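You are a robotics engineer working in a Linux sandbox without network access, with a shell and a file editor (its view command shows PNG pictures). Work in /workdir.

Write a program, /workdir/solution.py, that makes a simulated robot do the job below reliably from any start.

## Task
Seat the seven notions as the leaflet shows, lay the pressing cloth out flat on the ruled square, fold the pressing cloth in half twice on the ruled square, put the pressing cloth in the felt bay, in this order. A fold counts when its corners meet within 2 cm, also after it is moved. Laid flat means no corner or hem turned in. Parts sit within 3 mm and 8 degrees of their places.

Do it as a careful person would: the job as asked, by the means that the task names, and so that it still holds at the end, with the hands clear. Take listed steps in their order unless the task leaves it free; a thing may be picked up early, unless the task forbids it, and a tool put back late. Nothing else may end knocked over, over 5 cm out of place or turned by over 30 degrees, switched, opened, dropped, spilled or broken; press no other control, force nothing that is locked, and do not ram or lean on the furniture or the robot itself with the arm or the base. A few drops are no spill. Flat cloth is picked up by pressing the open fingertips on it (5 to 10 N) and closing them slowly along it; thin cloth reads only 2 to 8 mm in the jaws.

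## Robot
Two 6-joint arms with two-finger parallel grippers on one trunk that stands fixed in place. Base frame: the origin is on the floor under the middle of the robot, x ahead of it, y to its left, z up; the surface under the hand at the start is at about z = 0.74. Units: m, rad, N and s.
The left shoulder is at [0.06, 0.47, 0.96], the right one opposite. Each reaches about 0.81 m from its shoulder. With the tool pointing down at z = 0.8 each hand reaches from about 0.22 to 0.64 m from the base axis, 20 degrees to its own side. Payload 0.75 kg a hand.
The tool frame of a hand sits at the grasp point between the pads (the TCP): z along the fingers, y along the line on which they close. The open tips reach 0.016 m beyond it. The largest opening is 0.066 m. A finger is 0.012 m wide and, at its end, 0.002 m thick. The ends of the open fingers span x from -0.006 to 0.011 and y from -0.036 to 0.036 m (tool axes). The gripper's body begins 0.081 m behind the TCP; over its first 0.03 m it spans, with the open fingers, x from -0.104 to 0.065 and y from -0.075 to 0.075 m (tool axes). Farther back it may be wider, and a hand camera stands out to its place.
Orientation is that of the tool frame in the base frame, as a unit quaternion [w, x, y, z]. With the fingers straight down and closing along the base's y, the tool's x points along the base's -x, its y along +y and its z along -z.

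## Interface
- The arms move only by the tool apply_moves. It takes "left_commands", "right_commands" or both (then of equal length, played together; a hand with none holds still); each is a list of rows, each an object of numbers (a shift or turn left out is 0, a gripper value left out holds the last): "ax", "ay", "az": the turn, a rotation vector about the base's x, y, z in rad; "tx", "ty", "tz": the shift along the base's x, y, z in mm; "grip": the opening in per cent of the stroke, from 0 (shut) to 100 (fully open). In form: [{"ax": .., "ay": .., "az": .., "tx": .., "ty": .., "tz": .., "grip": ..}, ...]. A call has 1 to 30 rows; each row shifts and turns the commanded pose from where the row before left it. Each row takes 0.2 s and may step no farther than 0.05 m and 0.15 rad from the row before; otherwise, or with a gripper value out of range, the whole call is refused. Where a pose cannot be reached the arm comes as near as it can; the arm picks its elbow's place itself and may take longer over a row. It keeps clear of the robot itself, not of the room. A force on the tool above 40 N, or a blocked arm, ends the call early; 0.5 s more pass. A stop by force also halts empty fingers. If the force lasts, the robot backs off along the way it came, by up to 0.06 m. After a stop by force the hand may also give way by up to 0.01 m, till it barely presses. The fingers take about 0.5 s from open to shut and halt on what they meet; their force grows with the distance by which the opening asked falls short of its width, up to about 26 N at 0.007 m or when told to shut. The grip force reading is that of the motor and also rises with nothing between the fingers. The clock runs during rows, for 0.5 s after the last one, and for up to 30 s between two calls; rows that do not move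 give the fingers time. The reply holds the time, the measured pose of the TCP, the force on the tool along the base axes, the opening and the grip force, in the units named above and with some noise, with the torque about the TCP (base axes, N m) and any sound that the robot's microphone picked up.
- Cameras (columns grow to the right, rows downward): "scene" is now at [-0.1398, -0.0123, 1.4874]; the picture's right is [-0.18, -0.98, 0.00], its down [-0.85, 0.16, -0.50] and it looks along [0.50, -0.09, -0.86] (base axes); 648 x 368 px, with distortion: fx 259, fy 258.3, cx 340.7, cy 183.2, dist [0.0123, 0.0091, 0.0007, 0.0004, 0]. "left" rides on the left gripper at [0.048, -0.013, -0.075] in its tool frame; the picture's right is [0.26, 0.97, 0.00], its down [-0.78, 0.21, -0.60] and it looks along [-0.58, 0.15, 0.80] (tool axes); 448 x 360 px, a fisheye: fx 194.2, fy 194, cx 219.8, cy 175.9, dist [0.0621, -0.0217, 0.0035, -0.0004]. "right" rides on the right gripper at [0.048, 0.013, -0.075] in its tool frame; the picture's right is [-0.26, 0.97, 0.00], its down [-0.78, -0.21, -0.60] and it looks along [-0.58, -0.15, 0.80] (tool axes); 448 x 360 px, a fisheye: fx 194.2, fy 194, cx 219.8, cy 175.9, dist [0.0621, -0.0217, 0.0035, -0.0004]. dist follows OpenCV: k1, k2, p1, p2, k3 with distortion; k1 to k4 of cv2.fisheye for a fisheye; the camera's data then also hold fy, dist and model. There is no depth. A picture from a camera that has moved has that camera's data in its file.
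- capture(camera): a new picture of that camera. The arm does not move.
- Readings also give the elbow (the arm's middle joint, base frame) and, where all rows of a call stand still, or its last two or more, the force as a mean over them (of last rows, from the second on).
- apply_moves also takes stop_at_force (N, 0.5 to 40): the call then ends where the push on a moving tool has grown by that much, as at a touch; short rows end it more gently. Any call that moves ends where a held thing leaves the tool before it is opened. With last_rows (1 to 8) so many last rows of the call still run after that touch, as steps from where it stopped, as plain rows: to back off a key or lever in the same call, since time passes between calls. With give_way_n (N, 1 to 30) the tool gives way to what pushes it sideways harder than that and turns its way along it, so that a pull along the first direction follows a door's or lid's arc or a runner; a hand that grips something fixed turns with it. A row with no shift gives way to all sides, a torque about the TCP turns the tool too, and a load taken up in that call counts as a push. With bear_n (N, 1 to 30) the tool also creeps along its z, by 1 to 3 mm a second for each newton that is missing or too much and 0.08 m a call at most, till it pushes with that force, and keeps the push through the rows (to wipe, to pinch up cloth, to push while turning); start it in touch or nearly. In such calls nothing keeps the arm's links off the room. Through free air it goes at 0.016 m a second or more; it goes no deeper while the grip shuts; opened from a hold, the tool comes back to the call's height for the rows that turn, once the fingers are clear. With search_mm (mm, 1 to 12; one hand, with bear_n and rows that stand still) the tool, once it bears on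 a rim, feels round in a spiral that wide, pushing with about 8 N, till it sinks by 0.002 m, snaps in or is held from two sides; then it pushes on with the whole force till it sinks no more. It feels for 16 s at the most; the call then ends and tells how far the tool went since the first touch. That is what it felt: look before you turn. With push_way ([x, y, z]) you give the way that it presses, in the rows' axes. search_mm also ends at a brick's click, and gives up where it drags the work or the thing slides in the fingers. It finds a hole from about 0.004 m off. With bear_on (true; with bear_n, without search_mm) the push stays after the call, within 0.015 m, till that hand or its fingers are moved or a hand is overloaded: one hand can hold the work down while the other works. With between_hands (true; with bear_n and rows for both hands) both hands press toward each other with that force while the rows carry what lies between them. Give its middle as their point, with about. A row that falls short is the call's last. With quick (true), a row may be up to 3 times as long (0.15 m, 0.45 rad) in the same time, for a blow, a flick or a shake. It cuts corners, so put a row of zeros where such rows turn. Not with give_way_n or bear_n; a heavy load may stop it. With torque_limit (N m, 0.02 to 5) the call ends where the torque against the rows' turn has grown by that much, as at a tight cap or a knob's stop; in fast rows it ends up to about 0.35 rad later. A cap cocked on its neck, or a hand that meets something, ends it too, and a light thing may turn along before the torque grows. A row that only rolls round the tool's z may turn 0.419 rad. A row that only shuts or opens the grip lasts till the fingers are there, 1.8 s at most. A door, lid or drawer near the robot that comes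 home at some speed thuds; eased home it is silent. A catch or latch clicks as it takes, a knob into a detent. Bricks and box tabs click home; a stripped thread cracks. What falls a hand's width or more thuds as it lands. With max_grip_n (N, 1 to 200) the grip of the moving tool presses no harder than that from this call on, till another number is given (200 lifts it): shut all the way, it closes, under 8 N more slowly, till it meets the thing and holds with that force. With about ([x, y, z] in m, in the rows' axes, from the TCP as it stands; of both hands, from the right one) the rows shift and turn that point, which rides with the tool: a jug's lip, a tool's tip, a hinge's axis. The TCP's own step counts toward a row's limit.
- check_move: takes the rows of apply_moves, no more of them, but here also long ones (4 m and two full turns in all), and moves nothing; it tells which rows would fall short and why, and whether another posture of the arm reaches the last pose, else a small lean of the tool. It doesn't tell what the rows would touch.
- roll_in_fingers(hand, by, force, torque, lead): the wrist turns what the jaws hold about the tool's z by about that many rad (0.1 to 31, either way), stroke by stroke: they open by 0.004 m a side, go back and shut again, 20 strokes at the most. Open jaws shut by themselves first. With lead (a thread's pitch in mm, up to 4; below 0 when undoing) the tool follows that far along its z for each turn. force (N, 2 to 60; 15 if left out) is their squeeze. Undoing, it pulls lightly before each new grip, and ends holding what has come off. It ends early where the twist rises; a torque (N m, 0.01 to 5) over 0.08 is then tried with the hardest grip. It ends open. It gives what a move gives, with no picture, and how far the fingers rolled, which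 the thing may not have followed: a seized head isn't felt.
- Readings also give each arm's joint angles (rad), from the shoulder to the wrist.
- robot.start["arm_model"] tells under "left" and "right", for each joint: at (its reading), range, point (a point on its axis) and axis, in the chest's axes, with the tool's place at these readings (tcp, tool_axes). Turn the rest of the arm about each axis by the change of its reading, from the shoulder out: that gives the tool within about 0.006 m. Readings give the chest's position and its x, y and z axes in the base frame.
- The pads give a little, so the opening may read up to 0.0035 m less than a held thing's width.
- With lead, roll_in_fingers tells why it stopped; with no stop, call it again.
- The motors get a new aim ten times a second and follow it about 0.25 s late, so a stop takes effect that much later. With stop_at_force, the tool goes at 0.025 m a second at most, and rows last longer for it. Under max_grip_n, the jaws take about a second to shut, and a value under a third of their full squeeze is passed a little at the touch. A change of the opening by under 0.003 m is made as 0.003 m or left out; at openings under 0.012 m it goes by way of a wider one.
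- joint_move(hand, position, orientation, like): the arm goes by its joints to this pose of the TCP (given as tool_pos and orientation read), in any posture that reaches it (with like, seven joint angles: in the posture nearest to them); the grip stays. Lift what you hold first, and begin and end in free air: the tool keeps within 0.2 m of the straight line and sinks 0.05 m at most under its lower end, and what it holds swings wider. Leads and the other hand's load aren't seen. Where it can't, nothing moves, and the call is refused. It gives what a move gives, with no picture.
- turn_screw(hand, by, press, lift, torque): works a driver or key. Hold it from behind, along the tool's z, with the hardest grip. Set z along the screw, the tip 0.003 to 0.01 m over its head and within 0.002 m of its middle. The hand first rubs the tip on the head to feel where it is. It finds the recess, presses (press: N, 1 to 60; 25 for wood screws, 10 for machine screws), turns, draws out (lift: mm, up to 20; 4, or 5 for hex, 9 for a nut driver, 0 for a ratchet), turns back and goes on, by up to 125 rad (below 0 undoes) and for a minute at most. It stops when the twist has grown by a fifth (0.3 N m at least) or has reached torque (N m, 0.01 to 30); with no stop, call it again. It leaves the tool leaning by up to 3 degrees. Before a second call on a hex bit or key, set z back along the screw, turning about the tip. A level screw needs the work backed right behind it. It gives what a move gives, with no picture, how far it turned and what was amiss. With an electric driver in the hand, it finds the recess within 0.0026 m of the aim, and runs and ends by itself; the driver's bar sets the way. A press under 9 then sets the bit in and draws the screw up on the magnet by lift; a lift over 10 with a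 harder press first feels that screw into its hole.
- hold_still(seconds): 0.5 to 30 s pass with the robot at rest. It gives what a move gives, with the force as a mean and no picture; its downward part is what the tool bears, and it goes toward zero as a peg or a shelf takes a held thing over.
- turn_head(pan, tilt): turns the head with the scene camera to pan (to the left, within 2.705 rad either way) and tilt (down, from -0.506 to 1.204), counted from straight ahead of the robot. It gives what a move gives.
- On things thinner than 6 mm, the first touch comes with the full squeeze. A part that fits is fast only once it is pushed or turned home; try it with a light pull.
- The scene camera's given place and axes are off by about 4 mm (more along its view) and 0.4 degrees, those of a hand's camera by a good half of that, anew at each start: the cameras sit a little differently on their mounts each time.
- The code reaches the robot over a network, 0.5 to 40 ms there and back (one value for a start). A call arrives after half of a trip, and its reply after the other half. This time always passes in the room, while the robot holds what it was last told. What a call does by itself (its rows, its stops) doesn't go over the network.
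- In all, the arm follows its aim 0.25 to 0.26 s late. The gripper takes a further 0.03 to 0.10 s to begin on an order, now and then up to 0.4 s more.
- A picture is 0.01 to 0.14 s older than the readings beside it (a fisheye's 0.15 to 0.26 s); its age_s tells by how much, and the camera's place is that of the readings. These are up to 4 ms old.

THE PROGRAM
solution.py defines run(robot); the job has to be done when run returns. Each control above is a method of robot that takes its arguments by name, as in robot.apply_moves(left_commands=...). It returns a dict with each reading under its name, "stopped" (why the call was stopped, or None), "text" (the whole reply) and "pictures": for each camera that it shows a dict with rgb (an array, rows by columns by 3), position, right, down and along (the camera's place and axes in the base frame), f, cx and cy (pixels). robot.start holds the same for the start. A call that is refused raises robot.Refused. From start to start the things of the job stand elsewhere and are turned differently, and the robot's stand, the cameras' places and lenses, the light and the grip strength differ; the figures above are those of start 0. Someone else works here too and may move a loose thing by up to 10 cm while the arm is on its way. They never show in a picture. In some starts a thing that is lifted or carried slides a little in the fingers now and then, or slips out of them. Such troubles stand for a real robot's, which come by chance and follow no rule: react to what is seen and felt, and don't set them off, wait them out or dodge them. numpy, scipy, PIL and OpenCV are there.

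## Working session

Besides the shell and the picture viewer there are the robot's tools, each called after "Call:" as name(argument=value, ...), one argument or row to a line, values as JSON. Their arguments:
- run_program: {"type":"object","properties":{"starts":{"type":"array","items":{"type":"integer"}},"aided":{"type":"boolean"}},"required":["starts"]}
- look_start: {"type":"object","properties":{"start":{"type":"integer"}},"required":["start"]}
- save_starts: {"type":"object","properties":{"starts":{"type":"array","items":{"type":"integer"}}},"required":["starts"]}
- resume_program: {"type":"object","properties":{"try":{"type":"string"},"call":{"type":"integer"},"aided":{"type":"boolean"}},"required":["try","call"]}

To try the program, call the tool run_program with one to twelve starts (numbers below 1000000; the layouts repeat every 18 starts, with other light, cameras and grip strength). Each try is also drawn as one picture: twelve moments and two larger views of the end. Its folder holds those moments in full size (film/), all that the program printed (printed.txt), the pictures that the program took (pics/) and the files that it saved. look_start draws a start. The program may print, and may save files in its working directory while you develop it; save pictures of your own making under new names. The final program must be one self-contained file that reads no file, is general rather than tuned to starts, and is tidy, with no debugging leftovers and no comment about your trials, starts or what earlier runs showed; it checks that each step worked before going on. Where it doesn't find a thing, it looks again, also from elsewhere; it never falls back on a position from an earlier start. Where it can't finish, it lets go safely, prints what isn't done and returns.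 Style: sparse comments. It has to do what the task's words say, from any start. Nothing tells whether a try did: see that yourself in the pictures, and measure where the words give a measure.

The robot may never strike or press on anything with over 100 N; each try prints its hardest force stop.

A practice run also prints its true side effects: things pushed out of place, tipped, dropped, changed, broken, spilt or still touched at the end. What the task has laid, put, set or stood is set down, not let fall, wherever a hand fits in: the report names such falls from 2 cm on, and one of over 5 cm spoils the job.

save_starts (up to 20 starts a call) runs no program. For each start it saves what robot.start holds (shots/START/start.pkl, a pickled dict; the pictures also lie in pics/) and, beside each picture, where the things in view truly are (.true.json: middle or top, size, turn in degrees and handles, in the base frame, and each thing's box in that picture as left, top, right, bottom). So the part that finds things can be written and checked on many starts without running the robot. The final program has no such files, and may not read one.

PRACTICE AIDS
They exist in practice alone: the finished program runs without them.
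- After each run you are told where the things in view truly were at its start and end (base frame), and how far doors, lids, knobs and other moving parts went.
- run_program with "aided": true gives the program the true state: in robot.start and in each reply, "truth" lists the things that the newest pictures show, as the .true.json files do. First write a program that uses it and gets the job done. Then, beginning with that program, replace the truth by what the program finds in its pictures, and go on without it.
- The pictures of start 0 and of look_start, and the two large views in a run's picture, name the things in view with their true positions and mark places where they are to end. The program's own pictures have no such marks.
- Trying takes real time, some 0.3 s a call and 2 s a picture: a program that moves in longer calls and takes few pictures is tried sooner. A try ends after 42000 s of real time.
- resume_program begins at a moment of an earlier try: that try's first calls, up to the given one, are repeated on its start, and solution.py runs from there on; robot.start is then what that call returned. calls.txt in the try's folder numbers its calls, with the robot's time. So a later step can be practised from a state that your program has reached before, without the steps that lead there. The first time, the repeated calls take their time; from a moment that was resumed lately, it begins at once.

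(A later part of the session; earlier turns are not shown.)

```bash
cd /workdir; cat src/b_robot.py
```

```text
JOINTS = [0, 1, 3, 4, 5, 6]
PLAY = np.array([5.0, 10.0, 9.0, 1.0, 2.0, 2.0]) * 1e-3
STIFFNESS = np.array([60.0, 220.0, 250.0, 25.0, 25.0, 10.0])
# Joint zeros, sag of shoulder and elbow, tool offset, base offset and base yaw.
ARM_SPREAD = np.r_[np.radians([1.5, 1, 1, 4, 3, 3]), 0.01, 0.02, [0.001] * 3, [0.006] * 3, 0.006, 0.006, 0.002, 0.006]
DRAG = 0.45
PAD = np.array([0.003, 0.0, 0.0])
TIP = 0.016
OPENING = 0.066
REACH = 0.575
FINGER_OUTLINE = np.array([[-0.0115, 0.0356, -0.0141], [-0.0009, 0.0326, 0.0153],
                           [0.0089, 0.0329, 0.016], [0.0119, 0.0438, -0.0027]])
BODY = np.array([[[-0.04, -0.075, -0.12], [0.04, 0.075, -0.081]], [[-0.04, -0.04, -0.23], [0.062, 0.04, -0.065]],
                 [[-0.107, -0.035, -0.18], [0, 0.035, -0.095]]])
PLATFORM = Solid(flat_pose(0, 0, 0), [-0.5, -0.8, -0.2], [0.172, 0.8, 0.095])


def finger_points(width, side):
    back, across, outer = lattice(np.r_[0:0.04:0.004, 0.04:0.1:0.01], [0, 0.5, 1], [0, 0.5, 1]).T
    return np.c_[(0.006 + 0.15 * back) * across - (0.004 + 0.36 * back) * (1 - across),
                 side * (width / 2 + outer * np.minimum(0.002 + 0.48 * back, 0.042)), TIP - back]


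def hand_points(width):
    """Points on the fingers and on the gripper's body, in the frame of the pads."""
    body = [lattice(*(np.linspace(a, b, n) for a, b, n in zip(*box, (7, 7, 3)))) for box in BODY]
    return np.concatenate([finger_points(width, side) for side in (1, -1)] + body)


def hand_solids(pose):
    return [Solid(pose, *box) for box in BODY]


def clearance(pose, width, solids):
    points = pose(hand_points(width))
    return min(solid.gap(points) for solid in solids)


def apart(a, b, width):
    return min(clearance(a, width, hand_solids(b)), clearance(b, width, hand_solids(a)))


def tool_axes(yaw, lean=(0.0, 0.0)):
    """Fingers down with the camera looking toward yaw, then leaning so that they point along lean."""
    return turn([lean[1], -lean[0], 0.0]) @ turn(UP * yaw) @ DOWN


def yaw_and_lean(R):
    angle = np.arccos(np.clip(-R[2, 2], -1, 1))
    lean = unit(R[:2, 2]) * angle
    return bearing(-(turn([-lean[1], lean[0], 0.0]) @ R)[:, 0]), lean


class Arm:
    """An arm whose true pose is learnt from its camera; poses are those of the middle of its pads."""

    def __init__(self, name, start):
        model, chest = start["arm_model"][name], np.array(start["chest position"])
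        self.name, self.side = name, 1 if name == "left" else -1
        self.zero = np.array(model["at"])[JOINTS]
        self.limits = np.array(model["range"])[JOINTS]
        self.pivots = np.array(model["point"])[JOINTS] + chest
        self.axes = unit(np.array(model["axis"])[JOINTS])
        u, _, v = np.linalg.svd(np.array(model["tool_axes"]).T)
        self.rest = Pose(np.array(model["tcp"]) + chest, u @ v)
        self.shoulder = self.pivots[1]
        self.errors, self.doubt = np.zeros(len(ARM_SPREAD)), np.diag(ARM_SPREAD ** 2)
        self.mount_error = np.zeros(3)
        self.slack, self.strain = np.zeros(6), np.zeros(6)
        self.read(start)

    def read(self, reply):
        w, x, y, z = reply[self.name + "_orientation"]
        self.reading = Pose(reply[self.name + "_tool_pos"], Rotation.from_quat([x, y, z, w]).as_matrix())
        angles = np.array(reply[self.name + "_joint angles"])[JOINTS]
        self.q = self.solve(self.reading, angles, lambda q: self.nominal(q)[0])
        self.pose = self.true(self.q)
        self.width = reply[self.name + "_grip_width"]

    def nominal(self, q):
        R, t, axes, pivots = np.eye(3), np.zeros(3), [], []
        for axis, pivot, angle in zip(self.axes, self.pivots, q - self.zero):
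            axes.append(R @ axis)
            pivots.append(R @ pivot + t)
            R = R @ turn(axis * angle)
            t = pivots[-1] - R @ pivot
        pose = Pose(t, R) * self.rest
        return pose, np.vstack([np.cross(axes, pose.p - np.array(pivots)).T, np.array(axes).T])

    def true(self, q, errors=None):
        e = self.errors if errors is None else errors
        bent = q + e[:6]
        bent[1:3] += e[6:8] * self.nominal(q)[1][2, 1:3]
        return Pose(e[14:17], turn(UP * e[17])) * self.nominal(bent)[0] * Pose(e[8:11] + PAD, turn(e[11:14]))

    def solve(self, goal, q, forward=None):
        forward = forward or self.true
        for _ in range(12):
            miss = forward(q).twist_to(goal)
            if length(miss) < 2e-5:
                break
            J = self.nominal(q)[1]
            q = q + np.clip(np.linalg.solve(J.T @ J + 1e-5 * np.eye(6), J.T @ miss), -0.4, 0.4)
        return q

    def learn(self, twist, info):
        slope = np.stack([self.pose.twist_to(self.true(self.q, self.errors + 1e-5 * e)) / 1e-5
                          for e in np.eye(len(self.errors))], 1)
        info = info @ np.linalg.inv(np.eye(6) + np.diag([0.0005 ** 2] * 3 + [0.002 ** 2] * 3) @ info)
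        self.doubt = np.linalg.inv(np.linalg.inv(self.doubt) + slope.T @ info @ slope)
        self.errors = self.errors + self.doubt @ slope.T @ info @ twist
        self.doubt += np.diag((ARM_SPREAD / 50) ** 2)
        self.pose = self.true(self.q)

    def outward(self, p):
        return bearing(np.asarray(p)[:2] - self.shoulder[:2])

    def lean_to_reach(self, p, limit=REACH):
        """The least outward lean with which the pads get to p."""
        way = heading(self.outward(p))
        for angle in np.radians(np.arange(0, 90, 1.0)):
            if length(p - 0.2 * (way * np.sin(angle) - UP * np.cos(angle)) - self.shoulder) < limit:
                break
        return way[:2] * angle

    def over(self, p, yaw=None):
        p = np.array(p, float)
        return Pose(p, tool_axes(self.outward(p) if yaw is None else yaw, self.lean_to_reach(p)))

    def reaches(self, pose, limit=REACH + 0.008):
        return length(pose([0, 0, -0.2]) - self.shoulder) < limit

    def between(self, a, b, part):
        (yaw_a, lean_a), (yaw_b, lean_b) = yaw_and_lean(a.R), yaw_and_lean(b.R)
        yaw_a, yaw_b = (self.outward(p) + wrap(yaw - self.outward(p)) for p, yaw in ((a.p, yaw_a), (b.p, yaw_b)))
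        return Pose(a.p + (b.p - a.p) * part, tool_axes(yaw_a + (yaw_b - yaw_a) * part, lean_a + (lean_b - lean_a) * part))

    def rows(self, poses, loads):
        """Rows through these poses that press down with these loads and allow for friction in the joints and below."""
        rows, q, slack = [], self.q, self.slack
        last = self.nominal(q + slack + self.strain)[0]
        for pose, before, load in zip(poses, poses[:1] + poses, loads):
            ahead = self.solve(pose, q)
            slack = np.clip(slack + np.clip(8 * (ahead - q), -1.2 * PLAY, 1.2 * PLAY), -PLAY, PLAY)
            J = self.nominal(ahead)[1][:3]
            way = (pose.p - before.p) * [1, 1, 0]
            self.strain = load * (DRAG * way / max(length(way), 0.002) - UP) @ J / STIFFNESS
            q, command = ahead, self.nominal(ahead + slack + self.strain)[0]
            step = last.twist_to(command)
            step /= max(1, length(step[:3]) / 0.049, length(step[3:]) / 0.148)
            last = last.nudged(step)
            rows.append(dict(zip(("tx", "ty", "tz", "ax", "ay", "az"), map(float, step * [1e3, 1e3, 1e3, 1, 1, 1]))))
        return rows, q + slack


class Rig:
    def __init__(self, robot):
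        self.robot = robot
        self.left, self.right = self.arms = [Arm(name, robot.start) for name in ("left", "right")]
        self.scene_fix = Pose(np.zeros(3), np.eye(3))
        self.gains = {camera: np.ones(3) for camera in ("scene", "left", "right")}
        self.mat = self.tray = None
        self.fixtures = []
        self.cloth_y, self.free = 0.0, (-1, 1)
        self.folded_side = self.top_checks = self.bottom_corner = None
        self.spoilt_grips = 0

    def take(self, reply):
        for arm in self.arms:
            arm.read(reply)
            if reply["stopped"]:
                arm.slack, arm.strain = np.zeros(6), np.zeros(6)
        self.reply = reply
        return not reply["stopped"] and "out of reach" not in reply["text"]

    def play(self, paths, grips=None, loads=0.0, **options):
        """Runs one pose a row for each arm; False if the call stopped or fell short.

        Cloth that shifts between moving fingers stops a call as if it had been lost, so the rows then go on.
        """
        first, count = 0, len(next(iter(paths.values())))
        while first < count:
            commands, aims = {}, {}
            for arm, poses in paths.items():
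                rows, aims[arm] = arm.rows(poses[first:first + 30], np.broadcast_to(loads, count)[first:])
                if grips and arm in grips:
                    for row, width in zip(rows, np.broadcast_to(grips[arm], count)[first:]):
                        row["grip"] = float(np.clip(100 * width / OPENING, 0, 100))
                commands[arm.name + "_commands"] = rows
            done = self.take(self.robot.apply_moves(**commands, **options))
            for arm, aim in aims.items():
                arm.slack, arm.strain = np.clip(aim - arm.q, -PLAY, PLAY) * done, arm.strain * done
            shifted = grips and re.search(r"row (\d+).*held thing left", self.reply["stopped"] or "")
            if not (done or shifted):
                if "other arm" in self.reply["text"]:
                    self.part()
                return False
            first += 30 if done else int(shifted[1])
        return True

    def part(self):
        """Frees hands that are in each other's way."""
        x, y, _ = 8 * unit(at_height(self.left.pose([0, 0, -0.12]) - self.right.pose([0, 0, -0.12]), 0))
        self.take(self.robot.apply_moves(**{arm.name + "_commands": [{"tx": float(arm.side * x), "ty": float(arm.side * y), "tz": 2.0}] * 3
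                                            for arm in self.arms}))

    def move(self, routes, step=0.03, grips=None, **options):
        """Takes the arms together along lists of waypoints, easing in and out."""
        routes = {arm: [arm.pose] + (route if isinstance(route, list) else [route]) for arm, route in routes.items()}
        legs = []
        for i in range(len(next(iter(routes.values()))) - 1):
            size = 1e-4
            for arm, route in routes.items():
                swing = 4 * length(route[i].twist_to(arm.between(route[i], route[i + 1], 0.25))[3:])
                size = max(size, length(route[i + 1].p - route[i].p) / step, swing / min(0.11, 8 * step))
            legs.append(size)
        marks = np.r_[0, np.cumsum(legs)]
        speeds = np.ones(int(np.ceil(marks[-1])))
        if marks[-1] * step > 0.012 and step > 0.006:
            speeds = np.r_[0.4, speeds, 0.5, 0.2, 0.05]
        places = np.interp(np.cumsum(speeds) / speeds.sum() * marks[-1], marks, np.arange(len(marks)))
        paths = {arm: [arm.between(route[i], route[i + 1], t - i) for t in places for i in [min(int(t), len(legs) - 1)]]
                 for arm, route in routes.items()}
        return self.play(paths, grips, **options)

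    def settle(self, goals, within=0.0015, tries=4):
        for _ in range(tries):
            misses = {arm: arm.pose.twist_to(goal) for arm, goal in goals.items()}
            off = {arm: goals[arm] for arm, miss in misses.items() if length(miss[:3]) > within or length(miss[3:]) > 0.015}
            if not off:
                return True
            if not self.move(off, step=0.01):
                return False
        return False

    def go(self, arm, route, step=0.03, width=None, within=0.004):
        route = route if isinstance(route, list) else [route]
        done = self.move({arm: route}, step, None if width is None else {arm: width})
        if done:
            self.settle({arm: route[-1]}, within)
        return done

    def grip(self, widths, rows=1, **options):
        """Takes the fingers to these openings, evenly over the rows."""
        commands = {arm.name + "_commands": [{"grip": float(np.clip(100 * w / OPENING, 0, 100))}
                                             for w in np.linspace(arm.width, width, rows + 1)[1:]]
                    for arm, width in widths.items()}
        return self.take(self.robot.apply_moves(**commands, **options))

    def let_go(self, arms, width, rows=3):
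        for _ in range(3):
            self.grip({arm: width for arm in arms}, rows)
            if all(arm.width > width - 0.004 for arm in arms):
                return

    def pause(self, seconds=0.5):
        self.take(self.robot.hold_still(seconds=seconds))

    def look(self, arm):
        self.pause()
        view = View(self.robot.capture(camera=arm.name)["pictures"][arm.name], self.gains[arm.name])
        view.mount = (arm.reading.inverse() * view.pose).shifted(-PAD - arm.mount_error)
        view.opening = arm.width
        return view.placed(arm.pose * view.mount)

    def scene(self):
        view = View(self.robot.capture(camera="scene")["pictures"]["scene"], self.gains["scene"])
        return view.placed(self.scene_fix * view.pose)

    def park(self, *arms):
        rests = {arm: arm.over([0.33, arm.side * 0.5, 1.02], 0.0) for arm in arms}
        routes = {arm: [arm.pose.shifted(UP * np.clip(0.9 - arm.pose.p[2], 0, 0.2)), rest]
                  for arm, rest in rests.items() if length(rest.p - arm.pose.p) > 0.03}
        if routes:
            self.move(routes, step=0.035)
        for arm in routes:
            q = arm.solve(rests[arm], arm.zero)
            if np.abs(q - arm.q).max() > 0.5 and arm.pose.p[2] > 0.88:
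                self.unwind(arm, q)

    def unwind(self, arm, q):
        """Takes an arm that has got into another posture back to these joint angles."""
        pose = arm.nominal(q)[0]
        with contextlib.suppress(self.robot.Refused):
            self.take(self.robot.joint_move(hand=arm.name, position=pose.p.tolist(), like=np.insert(q, 2, 0).tolist(),
                                            orientation=np.roll(Rotation.from_matrix(pose.R).as_quat(), 1).tolist()))

    def make_way(self, arm):
        self.park(*(other for other in self.arms if other is not arm))


def tip_of(arm):
    return arm.pose([0, 0, TIP])


def fingers_offset(view):
    """How far the open fingers lie from where the camera's given mount puts them."""
    curves = []
    for side in (1, -1):
        corners = FINGER_OUTLINE * [1, side, 1] - PAD
        for a, b, count in zip(corners, corners[1:], (14, 6, 14)):
            ends = [a + (b - a) * 0.15, b - (b - a) * 0.15]
            curves.append(segment(*ends[::-side], count))
    points, along = joined(curves)
    view, grey = view.placed(view.mount), view.rgb.mean(-1) / 255
    fit = Fit(lambda x: (view.project(points + x), view.project(points + x + 1e-4 * along)),
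              lambda uv: rise(sample(grey, uv)), [0.003] * 3, [12, 8, 4, 2], least=0.08)
    return fit.x if fit.good.mean() > 0.7 else None
```

```bash
cd /workdir; cat cv3.py cv.py; python3 cv3.py 'np.s_[270:350,90:190]' 2.6; ls runs 2>/dev/null | tail -15; ls -d */ 
```

```text
from cv import *
H={0:[733,787,1241,-1283,-1602],2:[734,776,821,-862],4:[747,-790],5:[-830],7:[695,737,779,-823,-1080],8:[700,-740],9:[775,829,-873,1277,1321,1374,-1429],10:[-718],11:[764,808,-863,1311,1354,1398,1455,1498,-1594]}
ims=[]
for s,ns in H.items():
    r=f'227_start{1000+s}'; R=pics(r,'right')
    for n in ns:
        f=[x for k,x in R if k<abs(n)][-1]; im=loadpic(f)['rgb']
        if not ims: show('b',im)
        ims.append(label(big(np.rot90(im,1)[eval(sys.argv[1])],float(sys.argv[2])),f"{s} {abs(n)} {'OK' if n<0 else 'no'}"))
show('a',montage(ims,6,1.0))
from dev import *
import os
class FR:
    def __init__(s,pic): s.start=shot(201); s.pic=pic; s.rep=dict(s.start,stopped=None,text='')
    def turn_head(s,**k): return s.rep
    def hold_still(s,**k): return s.rep
    def capture(s,**k): return dict(pictures=dict(scene=s.pic))
def pics(run,cam=''): return sorted((int(os.path.basename(f).split('_')[0]),f) for f in glob.glob(f'/workdir/runs/{run}/pics/*{cam}.png'))
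def rig_of(run):
    rig=Rig(FR(loadpic(pics(run,'scene')[1][1]))); calibrate_scene(rig); return rig
def scene_of(rig,f):
    v=View(loadpic(f),rig.gains['scene']); return v.placed(rig.scene_fix*v.pose)
if __name__=='__main__':
    ims=[]; px=int(sys.argv[3])
    for r in sys.argv[1].split(','):
        r,k=r.split(':'); a,b=map(int,k.split('-')); rig=rig_of(r); last=-9
        for n,f in pics(r,'scene')[2:]:
            if a<=n<=b and n>last+3:
                last=n; v=scene_of(rig,f); ch=find_checks(v,rig.mat); dy=-0.25 if ch is not None and ch[:,1].mean()<rig.mat.p[1]-0.2 else 0
                plan=Plan(rig.mat.p[0]+np.array([-0.22,0.22]),rig.mat.p[1]+dy+np.array([-0.22,0.22]),0.44/px,TABLE+0.003)
                ims.append(label((plan.draw(v)*0.9)[:px,:px][::-1,::-1],f'{r[-2:]} {n}'))
    show('a',montage(ims,int(sys.argv[2]),1.0))
224_start190
224_start191
226_start148
227_start1000
227_start1001
227_start1002
227_start1003
227_start1004
227_start1005
227_start1006
227_start1007
227_start1008
227_start1009
227_start1010
227_start1011
bak_src_087/
bak_src_109/
bak_src_143/
bak_src_166/
bak_src_176/
bak_src_181/
bak_src_202/
bak_src_207/
bak_src_217/
bak_src_224/
bak_src_227/
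old/
pics/
runs/
shots/
src/
start0/
view/
```

```bash
cd /workdir; cat src/g_cloth.py
```

```text
INSET = 0.022
CHANCE = np.random.default_rng(0)


def surroundings(rig):
    leaflet = rig.mat * Pose([MAT[0] / 2, 0, 0], turn([0, 0.35, 0]))
    return [PLATFORM, Solid(leaflet, [0, -0.24, 0], [0.05, 0.26, 0.29])] + rig.fixtures


def touching(p, yaw, lean):
    """The pose in which both fingertips touch the level of p, on either side of it."""
    R = tool_axes(yaw, lean * heading(yaw)[:2])
    return Pose(p - R @ [0.001, 0, TIP] + UP * 0.005 * abs(np.sin(lean)), R)


def pinch_pose(arm, p, ridge, width, solids, stray=0.45):
    """The easiest pose that pinches up a ridge through p, with its cost; None if there is none."""
    ridge = arm.outward(p) + wrap(ridge - arm.outward(p), np.pi)
    options = sorted(((lean ** 2 + 3 * off ** 2 + 0.1 * (ridge + off - arm.outward(p)) ** 2, ridge + off, lean)
                      for off in np.linspace(-stray, stray, 7) for lean in np.radians(np.arange(-19, 39, 3.8))))
    for cost, yaw, lean in options:
        pose = touching(p, yaw, lean)
        if arm.reaches(pose) and clearance(pose, width, solids) > 0.005:
            pose.cost = cost
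            return pose
    return None


def corner_pose(arm, corner, way, solids):
    """Two of the cloth's corners fold along their diagonal; the others buckle there and are pinched square to the hem."""
    if corner.folds_diagonally:
        return pinch_pose(arm, at_height(corner.p + INSET * corner.inward, TABLE), bearing(corner.inward), 0.05, solids)
    hem, ridge = (turn(UP * sense * way * arm.side * np.pi / 4) @ corner.inward for sense in (1, -1))
    return pinch_pose(arm, at_height(corner.p + 0.03 * hem + 0.015 * ridge, TABLE), bearing(ridge), 0.05, solids, 0.15)


def way_to_lay(a, b):
    """1 if cloth held by these corners, a on the left, lies as it is when drawn away from the robot; else -1."""
    return 1 if np.cross(b.p - a.p, a.inward + b.inward)[2] < 0 else -1


def holds_cloth(arm):
    return 0.0007 < arm.width < 0.012


def press(rig, poses, widths, load=6.5):
    above = {arm: pose.shifted(UP * 0.008) for arm, pose in poses.items()}
    rig.move({arm: [pose.shifted(UP * 0.03), pose] for arm, pose in above.items()}, 0.02, widths)
    rig.settle(above, 0.0015, 4)
    return rig.play({arm: [pose.shifted(UP * z) for z in (0.005, 0.002, 0, 0, 0)] for arm, pose in poses.items()},
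                    loads=np.array([0, 0, 0, 0.5, 1]) * load)


def gather(rig, poses, width, load):
    """Shuts the fingers along the cloth under pressure, which a stopped call takes off."""
    press(rig, poses, dict.fromkeys(poses, width), load)
    rig.pause()
    for _ in range(6):
        if rig.grip(dict.fromkeys(poses, 0.0), int(max(arm.width for arm in poses) / 0.006) + 1):
            return
        rig.play({arm: [arm.pose.shifted(UP * (pose.p[2] - arm.pose.p[2]))] * 2 for arm, pose in poses.items()}, loads=load)


def pinch(rig, poses, width):
    """A narrow, light pinch takes the top layer alone, a wide one takes all that lies under the fingers."""
    gather(rig, poses, width, 130 * width)
    rig.move({arm: arm.pose.shifted(UP * 0.02) for arm in poses}, 0.008)
    return all(holds_cloth(arm) for arm in poses)


def survey(rig):
    rig.park(*rig.arms)
    rig.pause()
    return ClothMap(rig.scene(), rig.mat, free=rig.free)


def close_map(rig, arm, height=0.001):
    """The cloth as the hand's camera shows it, or the scene camera where glare blinds that."""
    cloth = ClothMap(look_on_mat(rig, arm), rig.mat, 0.001, height, rig.free)
    return ClothMap(rig.scene(), rig.mat, 0.001, height, rig.free) if cloth.dazzled else cloth


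def hover(rig, poses, width=OPENING):
    """Takes the hands to where their cameras have these poses' fingertips in clear view."""
    routes = {}
    for arm, pose in poses.items():
        spot = pose.shifted(UP * 0.075)
        routes[arm] = [arm.pose.shifted(UP * np.clip(0.86 - arm.pose.p[2], 0, 0.2)), spot.shifted(UP * 0.05), spot]
    rig.move(routes, 0.035, dict.fromkeys(poses, width))


def corner_near(rig, arm, p, within=0.03):
    corners = close_map(rig, arm).corners(p, within)
    return corners[0] if corners else None


def fingertip(arm, p, yaw=None):
    """The pose in which the shut fingers end at p."""
    lean = arm.lean_to_reach(p + UP * TIP) - np.clip((0.26 - p[0]) / 0.04, 0, 1) * np.array([0.25, 0])
    R = tool_axes(arm.outward(p) if yaw is None else yaw, lean)
    return Pose(p - R @ [0.001, 0, TIP] + UP * 0.005 * np.sin(length(lean)), R)


def can_touch(arm, p):
    return length(arm.lean_to_reach(p + UP * TIP)) < 0.6 and p[0] > 0.21


def put_finger(rig, arm, p, load=6.0):
    pose = fingertip(arm, p)
    rig.go(arm, [arm.pose.shifted(UP * np.clip(0.84 - arm.pose.p[2], 0, 0.2)), pose.shifted(UP * 0.08),
                 pose.shifted(UP * 0.03)], width=0.0, within=0.003)
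    return rig.play({arm: [pose.shifted(UP * z) for z in (0.022, 0.012, 0.005, 0.001, 0, 0)]},
                    loads=np.array([0, 0, 0, 0, 0.5, 1]) * load)


def stroke(rig, arm, route, load=6.0, step=0.012):
    points = np.concatenate([np.linspace(a, b, int(length(b - a) / step) + 2)[1:] for a, b in zip(route, route[1:])])
    poses = [fingertip(arm, p) for p in itertools.takewhile(lambda p: can_touch(arm, p), points)]
    return bool(poses) and rig.play({arm: poses}, loads=load)


def lift(rig, *arms, by=0.05):
    rig.move({arm: arm.pose.shifted(UP * by) for arm in arms}, 0.02)


def release_cloth(rig, arms, away=np.zeros(3)):
    """Lets go and lifts the hands, shutting them to feel whether cloth has clung to a finger."""
    for width in (0.034, 0.05, OPENING):
        rig.let_go(arms, width)
        rig.move({arm: [arm.pose.shifted(away + UP * 0.025), arm.pose.shifted(2 * away + UP * 0.06)] for arm in arms}, 0.015)
        rig.grip(dict.fromkeys(arms, 0.0))
        arms = [arm for arm in arms if holds_cloth(arm)]
        if not arms:
            return
        rig.move({arm: arm.pose.shifted(-2 * away - UP * 0.055) for arm in arms}, 0.015)


def put_down(rig):
    """Lowers whatever cloth the hands hold and lets go of it."""
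    arms = [arm for arm in rig.arms if arm.width < 0.014]
    low = {arm: arm.pose.shifted(UP * (TABLE + 0.025 - tip_of(arm)[2])) for arm in arms if holds_cloth(arm)}
    low = {arm: pose for arm, pose in low.items() if pose.p[2] < arm.pose.p[2] and pose(hand_points(0))[:, 2].min() > TABLE + 0.015}
    if low:
        rig.move(low, 0.015)
    if arms:
        release_cloth(rig, arms)


def slide(rig, route):
    """Draws the cloth along under a fingertip, with the arm that gets farthest and pulls rather than pushes."""
    def ease(arm):
        points = np.linspace(route[0], route[-1], 12)
        reached = len(list(itertools.takewhile(lambda p: can_touch(arm, p), points)))
        return reached - length(arm.lean_to_reach(route[-1] + UP * TIP))

    arm = max(rig.arms, key=ease)
    if can_touch(arm, route[0]):
        rig.make_way(arm)
        if put_finger(rig, arm, route[0]):
            stroke(rig, arm, route)
        lift(rig, arm)


def shift_cloth(rig, local, shift):
    """Slides the cloth, known by points on it in the mat's frame, by its leading side."""
    across = np.abs((local - local.mean(0)) @ [shift[1], -shift[0]]) / length(shift)
    depth = local @ unit(shift)
    lane = across < max(0.03, across.min() + 0.01)
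    start = local[lane & (depth > depth[lane].max() - 0.025)].mean(0) - 0.008 * unit(shift)
    end = np.clip(start + shift, [-0.17, 2 * rig.cloth_y - 0.17], [0.16, 0.2])
    gate = [[0.09, 0.15]] if start[1] > 0.22 else []
    slide(rig, [rig.mat([x, y, 0]) for x, y in [start] + gate + [end]])


def shift_corner(rig, corner, shift):
    """Slides a corner by the point nearest to it that a fingertip reaches."""
    spots = [at_height(corner.p + depth * corner.inward, TABLE) for depth in np.arange(0.04, 0.14, 0.01)]
    start = next((p for p in spots if any(can_touch(arm, p) for arm in rig.arms)), spots[-1])
    slide(rig, [start, start + shift])


def shake_out(rig, spots):
    """Pinches the cloth up at the first of these spots that a hand gets to and lays it trailing on the ruled square."""
    for spot, arm in itertools.product(spots, rig.arms[::-1]):
        pose = pinch_pose(arm, spot, 0.0, 0.04, surroundings(rig), 1.5)
        if pose is not None:
            hover(rig, {arm: pose})
            look_on_mat(rig, arm)
            if pinch(rig, {arm: pose}, 0.04):
                route = [cloth_place(rig)([0, arm.side * y, z]) for y, z in ((-0.1, 0.36), (-0.04, 0.25), (0.13, 0.02))]
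                rig.move({arm: [arm.over(p) for p in [spot + UP * 0.36] + route]}, 0.018)
            release_cloth(rig, [arm])
            return
    raise Failed("the cloth lies where the fingers do not get to it")


def draw_from_bay(rig, corner):
    """Draws the cloth by its top layer over the wall onto the ruled square, which unrolls a fold that lies on the right."""
    arm = rig.right
    poses = (pinch_pose(arm, at_height(corner.p + depth * corner.inward, TABLE + BOARD + 0.001), bearing(corner.inward), 0.04,
                        surroundings(rig), 0.8) for depth in np.arange(INSET, 0.15, 0.008))
    pose = next((pose for pose in poses if pose is not None), None)
    if pose is None:
        raise Failed("the cloth lies where the fingers do not get to it")
    hover(rig, {arm: pose})
    if any(pinch(rig, {arm: pose}, width) for width in (0.035, 0.04, 0.045)):
        start, end = pose.p, rig.mat([min(0.48 - rig.mat.p[0], 0.05), rig.cloth_y + 0.14, TIP + 0.008])
        yaw = yaw_and_lean(pose.R)[0]
        rig.move({arm: [arm.over(start + t * (end - start) + UP * z, yaw) for t, z in ((0.04, 0.06), (0.8, 0.06), (1, 0))]}, 0.012)
    release_cloth(rig, [arm])


def corner_in_bay(rig, checks):
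    return Corner(rig.tray(rig.tray.local(checks).max(0)), -rig.tray.R.T[[1, 0]], rig.top_checks)


def bring_onto_mat(rig, middle, within):
    for leeway in (1, 1, 1, 1, 1.3, 1.6, 2, 2.5):
        cloth = survey(rig)
        checks = find_checks(cloth.view, rig.mat)
        if checks is not None and rig.tray.local(checks.mean(0))[1] < 0.125:
            draw_from_bay(rig, corner_in_bay(rig, checks))
        elif checks is not None:
            local = rig.mat.local(checks)[:, :2]
            shift = np.add(middle, [0, rig.cloth_y]) - (local.min(0) + local.max(0)) / 2
            if length(shift) < within * leeway:
                return cloth
            shift_cloth(rig, local, shift * (1 + 0.015 / length(shift)))
    raise Failed("the cloth could not be brought onto the ruled square")


def held_at(rig, x, z, inward, slack):
    """Both hands with a hem, x ahead of the middle of the ruled square and z above it.

    inward is the angle from the x axis at which the diagonals run into the cloth from the held corners.
    """
    poses = {}
    for arm in rig.arms:
        p = rig.mat([x, rig.cloth_y + arm.side * (CLOTH / 2 - arm.inset - slack), z])
        lean = arm.lean_to_reach(p + UP * 0.01, REACH + 0.005)
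        lean = lean if length(lean) > 0.25 else 0.25 * heading(arm.outward(p))[:2]
        yaw = arm.outward(p) + np.clip(wrap(arm.twist - arm.side * inward - arm.outward(p)), -1.6, 1.6)
        R = tool_axes(yaw, lean)
        poses[arm] = Pose(p - R @ [0, 0, TIP - 0.004], R)
    return poses


def carry_hem(rig, stations, step=0.018):
    stations = [held_at(rig, *station) for station in stations]
    return rig.move({arm: [station[arm] for station in stations] for arm in rig.arms}, step)


def choose_pair(rig, cloth):
    """Two points of the outline for the left and right hand, and the shift that brings both within reach.

    Neighbouring corners come first. Cloth that has been handled is doubled on the side by which it hung, so that
    side comes last, and chance keeps a choice that did not help from being made for ever.
    """
    solids, options = surroundings(rig), []
    room = max(0.0, rig.mat.local(cloth.plan.points[cloth.mask])[:, 0].min(initial=0) + 0.21)
    shifts = [shift for shift in lattice(*[np.arange(-3, 4) * 0.03] * 2, [0]) if shift[0] >= -room]
    for pair in itertools.permutations(cloth.corners()[:6], 2):
        a, b = pair
        span = length(a.p - b.p)
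        if not 0.06 < span < CLOTH + 0.02 or a.p[1] < b.p[1] - 0.04:
            continue
        doubt = a.misfit + b.misfit + (0 if a.next_to(b) else 0.7 + 3 * abs(span - 0.27)) + 0.6 * (way_to_lay(a, b) < 0)
        doubt += 2.5 * max(0.0, 0.3 - (a.p[1] - b.p[1]) / span)
        if rig.folded_side is not None:
            side = unit((a.p + b.p) / 2 - cloth.plan.points[cloth.mask].mean(0))
            doubt += 4 * abs(span - 0.28) + max(0.0, side @ rig.folded_side) ** 4 + 0.6 * CHANCE.random()
        for shift in sorted(shifts, key=lambda shift: length(shift) + abs(shift @ unit(a.p - b.p))):
            moved = [Corner(corner.p + shift, corner.hems, corner.blue, corner.misfit) for corner in pair]
            if length(shift) and any((np.abs(rig.mat.local(c.p)[:2]) > MAT / 2 - 0.02).any() for c in moved):
                continue
            poses = [corner_pose(arm, corner, way_to_lay(a, b), solids) for arm, corner in zip(rig.arms, moved)]
            if None not in poses:
                options.append((doubt + poses[0].cost + poses[1].cost + 6 * length(shift), a, b, shift))
                break
    return min(options, key=lambda option: option[0])[1:] if options else None


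def take_corner(rig, arm, corner, way, solids, covering=False):
    """Pinches up a corner; one that is covering other cloth does not show in the outline and is taken where it is given."""
    for width in [0.05] * 4 if rig.folded_side is None else (0.031, 0.036, 0.042, 0.05):
        pose = corner_pose(arm, corner, way, solids) or arm.over(at_height(corner.p, TABLE + TIP))
        hover(rig, {arm: pose})
        seen = corner_near(rig, arm, corner.p, 0.09)
        if seen is None:
            return False
        if covering:
            seen = corner
        moved, corner = length(seen.p - corner.p), seen
        pose = corner_pose(arm, corner, way, solids)
        if moved > 0.035:
            continue
        if pose is None:
            return False
        if pinch(rig, {arm: pose}, width if corner.folds_diagonally else min(width, 0.044)):
            arm.twist = yaw_and_lean(pose.R)[0] - bearing(corner.inward)
            arm.inset = 0.025 if corner.folds_diagonally else 0.041
            return True
    return False


def crowded(rig, a, b, way):
    """Whether the hand on one of these corners would be in the way of the other."""
    left, right = (corner_pose(arm, corner, way, surroundings(rig)) for arm, corner in zip(rig.arms, (a, b)))
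    if left is None or right is None or length(a.p - b.p) < (0.21 if a.p[1] - b.p[1] < 0.06 else 0.245):
        return True
    return min(apart(left.shifted(UP * z), right, OPENING) for z in np.linspace(-0.1, 0.1, 5)) < 0.015


def take_two_corners(rig, a, b, way):
    """Takes the corners one after the other and lifts the first to its hand's side, early if the other needs the room."""
    def lift_aside():
        if length(a.p - b.p) < 0.235 or a.p[1] - b.p[1] < 0.19:
            rig.move({first: [first.over(p + UP * 0.06, yaw_and_lean(first.pose.R)[0]) for p in (own.p, aside)]}, 0.015)

    orders = []
    for (first, own), (second, other) in itertools.permutations(zip(rig.arms, (a, b))):
        orders.append((other.p + 0.235 * unit(unit(own.p - other.p) + [0, 1.2 * first.side, 0]), first, own, second, other))
    aside, first, own, second, other = min(orders, key=lambda order: length(order[0] - rig.mat.p))
    early = crowded(rig, a, b, way)
    if not take_corner(rig, first, own, way, surroundings(rig)):
        return False
    if early:
        lift_aside()
    if not take_corner(rig, second, other, way, surroundings(rig) + hand_solids(first.pose)):
        return False
    if not early:
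        lift_aside()
    return all(map(holds_cloth, rig.arms))


def cloth_place(rig):
    """Where the spread cloth is to lie: on the ruled square, with its corners in reach."""
    return rig.mat * flat_pose(max(0.412 - rig.mat.p[0], -0.008), rig.cloth_y, 0, 0)


def draw_along(rig, paths):
    """Presses shut fingertips on the cloth and takes it along these paths."""
    starts = {arm: path[0] for arm, path in paths.items()}
    if any(length(arm.pose.p - start.p) > 0.06 for arm, start in starts.items()):
        hover(rig, starts, 0.0)
    done = press(rig, starts, dict.fromkeys(starts, 0.0)) and rig.play(paths, loads=6.0)
    lift(rig, *paths)
    return done


def lay_out(rig, way):
    """Lets the cloth hang from both hands and lays it down trailing, away from the robot if way is 1."""
    inward = np.pi / 2 + way * np.pi / 4
    start = max(0.21 - rig.mat.p[0], -0.24) if way > 0 else -0.16
    end = way * rig.mat.local(cloth_place(rig).p)[0] + 0.132
    x = np.clip(rig.mat.local((rig.left.pose.p + rig.right.pose.p) / 2)[0], -0.1, 0.05)
    if not carry_hem(rig, [(x, 0.12, inward, 0.005)]):
        return False
    slack = (CLOTH - rig.left.inset - rig.right.inset - length(tip_of(rig.left) - tip_of(rig.right))) / 2
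    if slack > 0.017:
        carry_hem(rig, [(x, 0.12, inward, min(2 * slack, 0.06))])
    else:
        slack = 0.0
    if not carry_hem(rig, [(x, 0.315, inward, slack), (way * start, 0.31, inward, slack)]):
        return False
    rig.pause(1.0)
    path = [(0, 0.285), (0.13, 0.27), (0.25, 0.255), (0.43, 0.22), (0.55, 0.195), (0.71, 0.144), (0.87, 0.082), (0.96, 0.033), (1, 0.01)]
    carry_hem(rig, [(way * (start + t * (end - start)), z, inward, slack) for t, z in path], 0.014)
    return not slack and all(tip_of(arm)[2] < TABLE + 0.04 for arm in rig.arms)


def spread_pinches(rig, way):
    """Lets go of the laid cloth and draws the two pinched corners apart."""
    ahead, left = way * rig.mat.R[:, 0], rig.mat.R[:, 1]
    spots = {arm: at_height(tip_of(arm), TABLE) - 0.012 * ahead for arm in rig.arms}
    release_cloth(rig, rig.arms, 0.01 * ahead)
    paths = {arm: [fingertip(arm, spot + t * 0.016 * arm.side * left) for t in np.linspace(0, 1, 7)] for arm, spot in spots.items()}
    rig.move({arm: path[0].shifted(UP * 0.045) for arm, path in paths.items()})
    draw_along(rig, paths)


def close_look(rig, arm, corner):
    """The corner as the hand's camera shows it from above."""
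    hover(rig, {arm: fingertip(arm, corner.p + 0.01 * corner.inward)})
    return close_map(rig, arm).square_corner(corner) or corner


def sweep_out(rig, arm, corner, pin):
    """Brushes a corner that is turned over outward, while the other hand holds the cloth down."""
    other = rig.right if arm is rig.left else rig.left
    put_finger(rig, other, pin)
    start, end = (corner.p + depth * corner.inward + UP * 0.0035 for depth in (2 * corner.short + 0.025, 0.012))
    pose = fingertip(arm, start)
    rig.go(arm, [pose.shifted(UP * 0.06), pose.shifted(UP * 0.02), pose], 0.02, width=0.013, within=0.001)
    stroke(rig, arm, [start, end], 0, 0.005)
    rig.play({arm: [fingertip(arm, at_height(end, TABLE))] * 4}, loads=np.array([2, 5, 6, 6]))
    lift(rig, arm, other)
    rig.park(other)


def sides_of(corners):
    """The lengths of the near, right, far and left side."""
    return np.array([length(a.p - b.p) for a, b in zip(corners, corners[1:] + corners[:1])])


def middle_of(corners):
    return at_height(np.mean([corner.p for corner in corners], 0), TABLE)


def lengthwise(corners):
    return unit(corners[2].p + corners[3].p - corners[0].p - corners[1].p)


def square_up(rig, cloth, place, spots, within, angle):
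    """Slides flat cloth to its place under two fingertips at these spots of it; False if it lies there already."""
    corners = cloth.sheet()
    now = Pose(middle_of(corners), turn(UP * bearing(lengthwise(corners))))
    twist = now.twist_to(place)
    if length(twist[:2]) < within and abs(twist[5]) < angle:
        return False
    draw_along(rig, {arm: [fingertip(arm, now.nudged(1.1 * t * twist)(np.r_[spot, 0] * (1 + min(0.035, 0.17 * t))))
                           for t in np.linspace(0, 1, 20)] for arm, spot in zip(rig.arms, spots)})
    return True


def smooth(rig):
    """The spread cloth once no corner is turned in; None if brushing does not get it flat."""
    swept, slides = [0] * 4, 0
    while True:
        cloth = survey(rig)
        corners = cloth.sheet()
        if corners is None or cloth.area < 0.86 * CLOTH ** 2:
            return None
        within = 0.025 if cloth.enclosed > 0.93 else 0.01
        if slides < 3 and square_up(rig, cloth, cloth_place(rig), [(0, 0.115), (0, -0.115)], within, 0.12):
            slides += 1
            continue
        for i in np.argsort([-corner.short for corner in corners]):
            arm, corner = rig.left if i in (0, 3) else rig.right, corners[i]
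            if corner.short > 0.008:
                rig.make_way(arm)
                corner = close_look(rig, arm, corner)
            bare = corner.missing > (50e-6, 140e-6, 170e-6, 200e-6)[swept[i]]
            if corner.short > (0.007 if bare else 0.013) + 0.003 * bool(swept[i]):
                break
        else:
            return cloth if cloth.dent(corners) < 0.014 else None
        if swept[i] >= (1 if corner.missing > 0.0009 else 3):
            return None
        swept[i] += 1
        sweep_out(rig, arm, corner, (corners[3 - i].p + corners[i ^ 1].p * 2 + corners[i ^ 2].p * 3) / 6)


def lay_taken(rig, taken, way):
    done = taken and lay_out(rig, way)
    rig.folded_side = way * rig.mat.R[:, 0]
    if done:
        spread_pinches(rig, way)
    else:
        put_down(rig)
    return done


def hang_and_lay(rig):
    if rig.folded_side is None:
        cloth = bring_onto_mat(rig, [np.interp(rig.mat.p[0], [0.45, 0.5], [-0.025, -0.045]), -0.02], 0.028)
    else:
        cloth = bring_onto_mat(rig, [0, 0], 0.035)
    if cloth.area > 0.72 * CLOTH ** 2:
        rig.folded_side = None
    for _ in range(3):
        pair = choose_pair(rig, cloth)
        if pair is None:
            shake_out(rig, [at_height(p, TABLE) for p in [c.p + INSET * c.inward for c in cloth.corners()] + list(cloth.rim[::40])])
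            return False
        a, b, shift = pair
        way = way_to_lay(a, b)
        if not length(shift):
            break
        for arm, corner in zip(rig.arms, (a, b)):
            if corner_pose(arm, corner, way, surroundings(rig)) is None:
                shift_corner(rig, corner, shift * 1.3)
        cloth = survey(rig)
    return lay_taken(rig, take_two_corners(rig, a, b, way), way)
```

View /workdir/view/a.png

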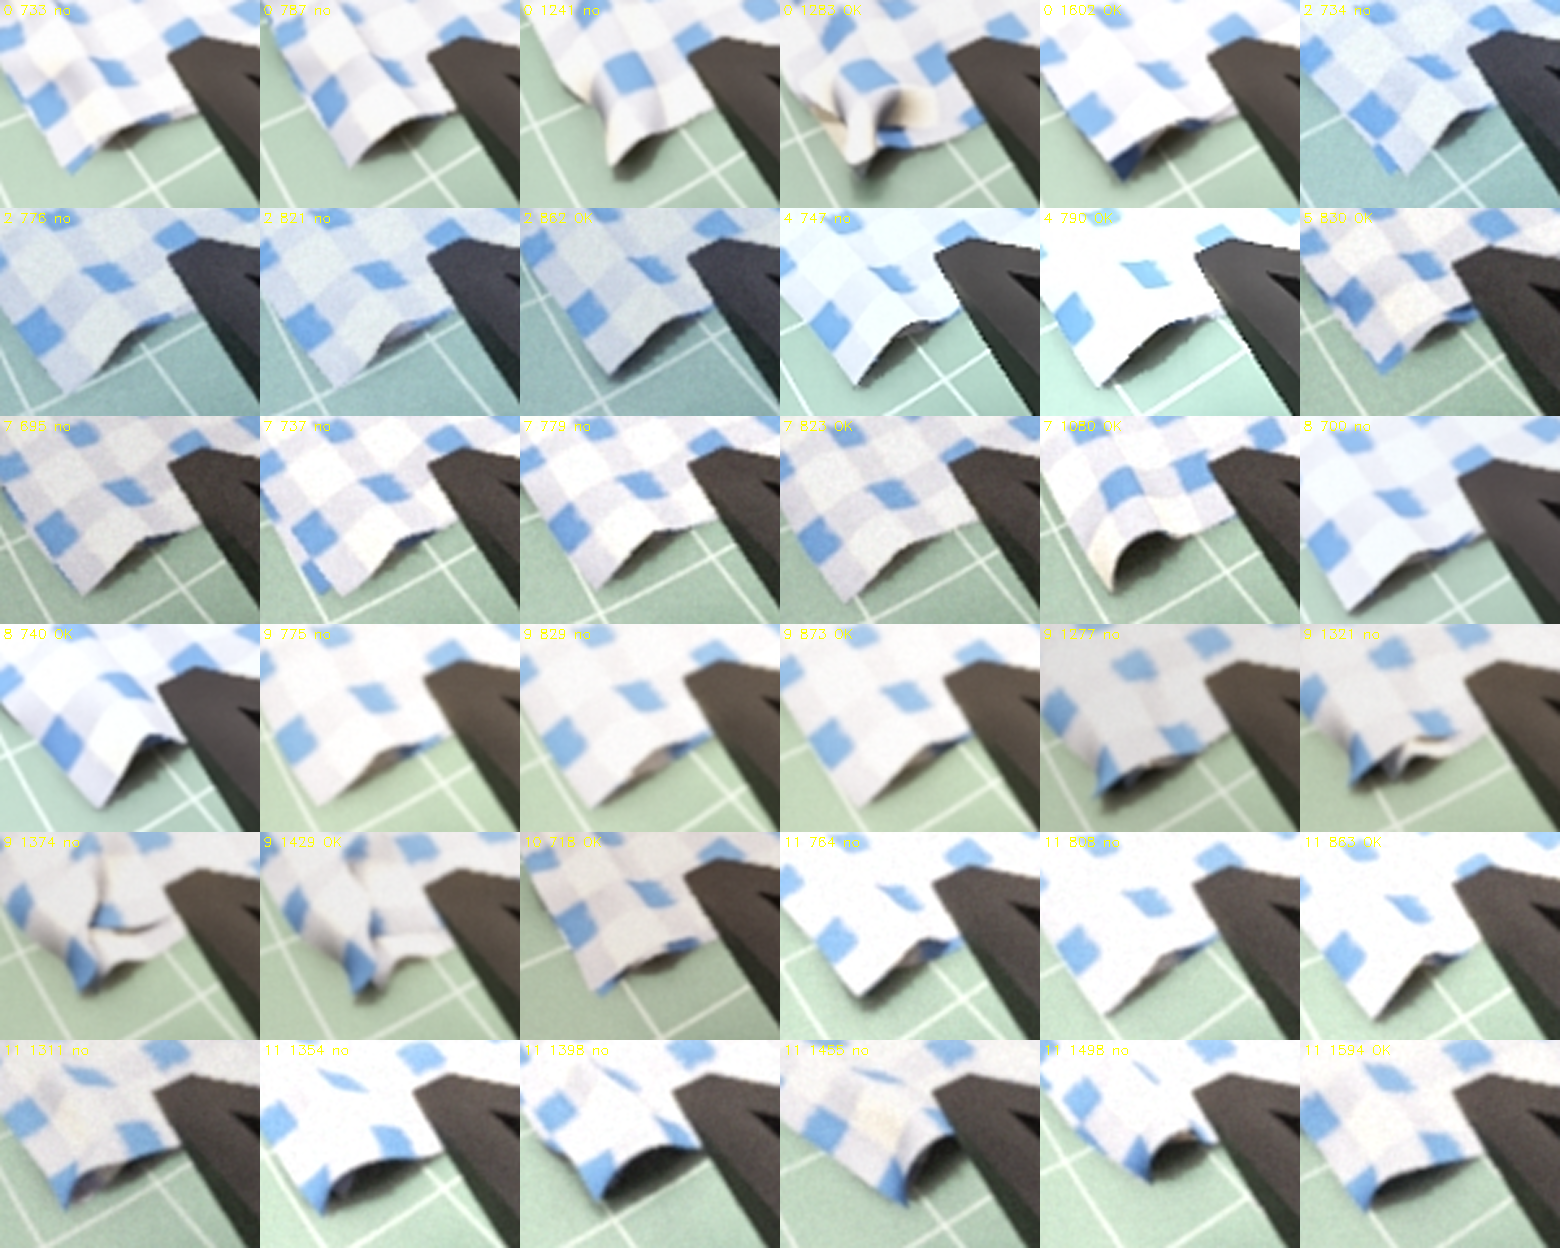

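```bash
cd /workdir; cat e70.py | head -120; cat tr.py | head -80; cat p.sh; sed -n 725,740p runs/227_start1000/calls.txt | cut -c1-300; ls runs/227_start1000
```

```text
def corners_mm():
    return (1e3*(np.array(SPY.truth['pressing cloth']['own_corners'])-SPY.truth['ruled square']['top'])).round().astype(int)
def note(tag,ok=True):
    mark(RIG,tag)
    if 'pressing cloth' not in SPY.truth: BRIEF2.append(f"{SPY.n} {tag}{'' if ok else ' NO'}"); return
    T=corners_mm(); g=sorted(int(length(a-b)) for a,b in itertools.combinations(T,2) if length(a-b)<100); g=g[-1:] if len(g)>2 else g
    print('   ',T.tolist(),'top',round(1e3*(SPY.truth['pressing cloth']['top_z']-TABLE)),g)
    BRIEF2.append(f"{SPY.n} {tag}{'' if ok else ' NO'} {g or SPY.truth['pressing cloth']['lies_open']}")
def wrap_fn(name,f,cls=None):
    o=getattr(cls,name) if cls else globals()[name]
    def g(*a,**k):
        r=o(*a,**k); f(r,*a); return r
    setattr(cls,name,g) if cls else globals().__setitem__(name,g)
LAST={}
def say(name,f=lambda r:r,cls=None): wrap_fn(name,lambda r,*a:print(SPY.n,name,None if r is None else f(r),[round(1e3*x.width,1) for x in RIG.arms]),cls)
def shape():
    c=LAST['cloth']; C=c.sheet(); [d for d in LOG if not d['fisheye']][-1]['tag']='state'; print('    area',round(c.area/0.09,3),round(c.enclosed,2),C and round(1e3*c.dent(C)),C and [(mm(k.p)[:2],round(1e3*k.short)) for k in C])
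wrap_fn('survey',lambda r,*a:LAST.update(cloth=r))
def diags(r,rig,c,*a):
    C=c.sheet(); T=corners_mm() if 'pressing cloth' in SPY.truth else np.zeros((4,3)); print('   diags seen',[round(1e3*length(C[a].p-C[b].p)) for a,b in((3,1),(0,2))],'true',length((T[:2]-T[2:])[:,:2]).round(),length((T-np.roll(T,-1,0))[:,:2]).round())
wrap_fn('square_up',diags)
def told(r,c,sh,lee=1):
    if LAST.get('told') is not c and sh!=WHOLE: LAST['told']=c; note({STRIP:'f1',TURNED_STRIP:'turn',QUARTER:'f2' if lee==1 else 'q'}[sh],r); shape()
    elif not r: print('   not',sh)
wrap_fn('lies_as',told)
wrap_fn('smooth',lambda r,*a:(note('flat',r is not None),shape()))
wrap_fn('hang_and_lay',lambda r,*a:r or note('hang',False))
wrap_fn('stow',lambda r,*a:(note('stowed',r),LOG[-1].update(tag='state laid')))
wrap_fn('make_room',lambda r,*a:'STATE' in globals() or note('seated'))
for n in 'sweep_out pinch_edge lay_out release_cloth shift_corner shift_cloth take_two_corners first_fold second_fold take_by_fold square_up shake_out put_down'.split(): say(n)
say('loose_corner',lambda p:mm(p)[:2]); say('close_look',lambda c:(mm(c.p)[:2],round(1e3*c.short),round(1e6*c.missing)))
wrap_fn('choose_pair',lambda *a:LOG[-1].update(tag='state pair'))
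say('choose_pair',lambda r:([(mm(c.p)[:2],c.blue,float(round(c.misfit,2))) for c in r[:2]],r[2]))
say('landing',lambda e:([mm(tip_of(x)) for x in RIG.arms],[mm(p)[:2] for p in e.values()],'pressing cloth' in SPY.truth and corners_mm().tolist()),Page)
say('take',cls=Page); say('take',cls=Crease)
wrap_fn('landing',lambda *a:keep('held page',RIG.look(RIG.right),spot=tip_of(RIG.right)),Page)
def body(robot):
    try: chain(robot)
    finally:
        if Q.get('brief'): BRIEF.append(' | '.join(BRIEF2))
ROUNDS=[0]
def limited(name):
    o=globals()[name]
    def g(*a):
        ROUNDS[0]+=1
        if ROUNDS[0]>Q.get('rounds',3): raise Failed('dev limit')
        return o(*a)
    globals()[name]=g
limited('hang_and_lay'); limited('open_out')
say('open_out'); say('take_corner'); say('draw_from_bay')
def chain(robot):
    exec(Q.get('do',''),globals())
    if 'STATE' not in globals() and not Q.get('cloth'): return real_run(robot)
    global NOTIONS
    if Q.get('cloth'):
        rig,L,R=begin(robot); NOTIONS=the_notions(); find_tray(rig,NOTIONS); make_room(rig,NOTIONS)
    else: rig,L,R=resume(robot)
    exec(Q.get('go','fold_and_stow(rig,NOTIONS)'),globals(),locals())
TR=[]
def offs(tag,full=0,cam=None):
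    v=_scene(RIG)
    if 'pressing cloth' not in SPY.truth: return
    C=1e3*RIG.mat.local(own(RIG)); f=lambda d:','.join(str(int(round(x))) for x in d)
    LAST.setdefault('ORD',[0,1,2,3])
    if tag=='arch':
        o=np.argsort(C[:,0]); n,fa=o[:2],o[2:]; n=n[np.argsort(C[n,2])]; fa=fa[np.argsort(-C[fa,2])]
        LAST['ORD']=[0,1,2,3] if set(n)=={2,3} else [fa[0],fa[1],n[0],n[1]]
    C=C[LAST['ORD']]
    s=f"{tag} {f(C[2]-C[3])}"+(f" t{f((C[3]-1e3*RIG.mat.local(tip_of(RIG.right)))[:2])} w{round(1e3*RIG.right.width,1)}" if full==1 else '')
    if full==2: s=f"{tag} 1:{f((C[1]-C[0]))} 3:{f((C[3]-C[0]))} 2:{f((C[2]-C[0]))} G{int(round(max(length(a-b) for a,b in itertools.combinations(C,2))))}"
    print(SPY.n,s); TR.append(s)
wrap_fn('raise_end',lambda *a:offs('arch'),Page)

wrap_fn('landing',lambda *a:offs('pull',1),Page)
wrap_fn('turn_onto',lambda *a:offs('F2',2),Page)
wrap_fn('find_tray',lambda *a:RIG.folded_side is not None and offs('Q',2))
wrap_fn('take_by_fold',lambda *a:Q.get('held') and offs('held',2))
def body(robot):
    global VAR
    VAR=int(robot.start['pictures']['scene']['rgb'][::7,::7].astype(int).sum())
    try: chain(robot)
    finally:
        BRIEF.append(' | '.join(b for b in BRIEF2 if 'NO' in b or 'turn' in b or 'stowed' in b)); BRIEF.append(' | '.join(TR))

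wrap_fn('flap',lambda r,*a:print(SPY.n,'flap',np.round(1e3*np.array(r)),'bottom',mm(RIG.bottom_corner)),Page)
def seen_top(r,m,guess):
    keep('z top' if m.mat is RIG.mat else 'z bay',m.view,spot=guess.p,hems=guess.hems,blue=guess.blue,bottom=RIG.bottom_corner,floor=(m.mat.p,m.mat.R))
wrap_fn('top_corner',seen_top,ClothMap)
def met(r,top,h):
    offs('BAY',2); s=f'meet {r} {(1e3*top.hems@(top.p-top.tip)).round().astype(int)} {(1e3*h).round().astype(int)} m{top.misfit:.2f}'; print(SPY.n,s); TR.append(s)
wrap_fn('corners_meet',met)
#!/bin/bash
# p.sh eN.py RUN 'params'
cd /workdir; (echo "$3"; cat $1) > ep.py; ./x.sh ep.py $2
725 1168.8 s apply_moves
726 1169.5 s apply_moves
727 1171.1 s apply_moves
728 1173.3 s apply_moves
729 1178.0 s apply_moves
730 1178.7 s apply_moves
731 1181.0 s apply_moves
732 1182.0 s hold_still
733 1182.0 s capture
734 1184.1 s apply_moves
735 1185.8 s apply_moves
736 1189.8 s apply_moves
737 1194.6 s apply_moves
738 1195.7 s hold_still
739 1195.7 s capture
740 1196.8 s hold_still
calls.txt
film
film.png
pics
printed.txt
solution.py
```

```bash
cd /workdir; grep -n "max_grip" src/*.py; for r in runs/22[0-4]_*; do echo -n "$(basename $r): "; grep -hE "^[0-9]+ (arch|pull|F2)" $r/printed.txt | cut -d' ' -f2- | tr '\n' '|'; echo; done | cut -c1-330
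```

```text
220_start148: 
221_start148: 
222_start148: 
223_start148: 
224_start180: 
224_start181: 
224_start182: 
224_start183: 
224_start184: 
224_start185: 
224_start186: 
224_start187: 
224_start188: 
224_start189: 
224_start190: 
224_start191: 
```

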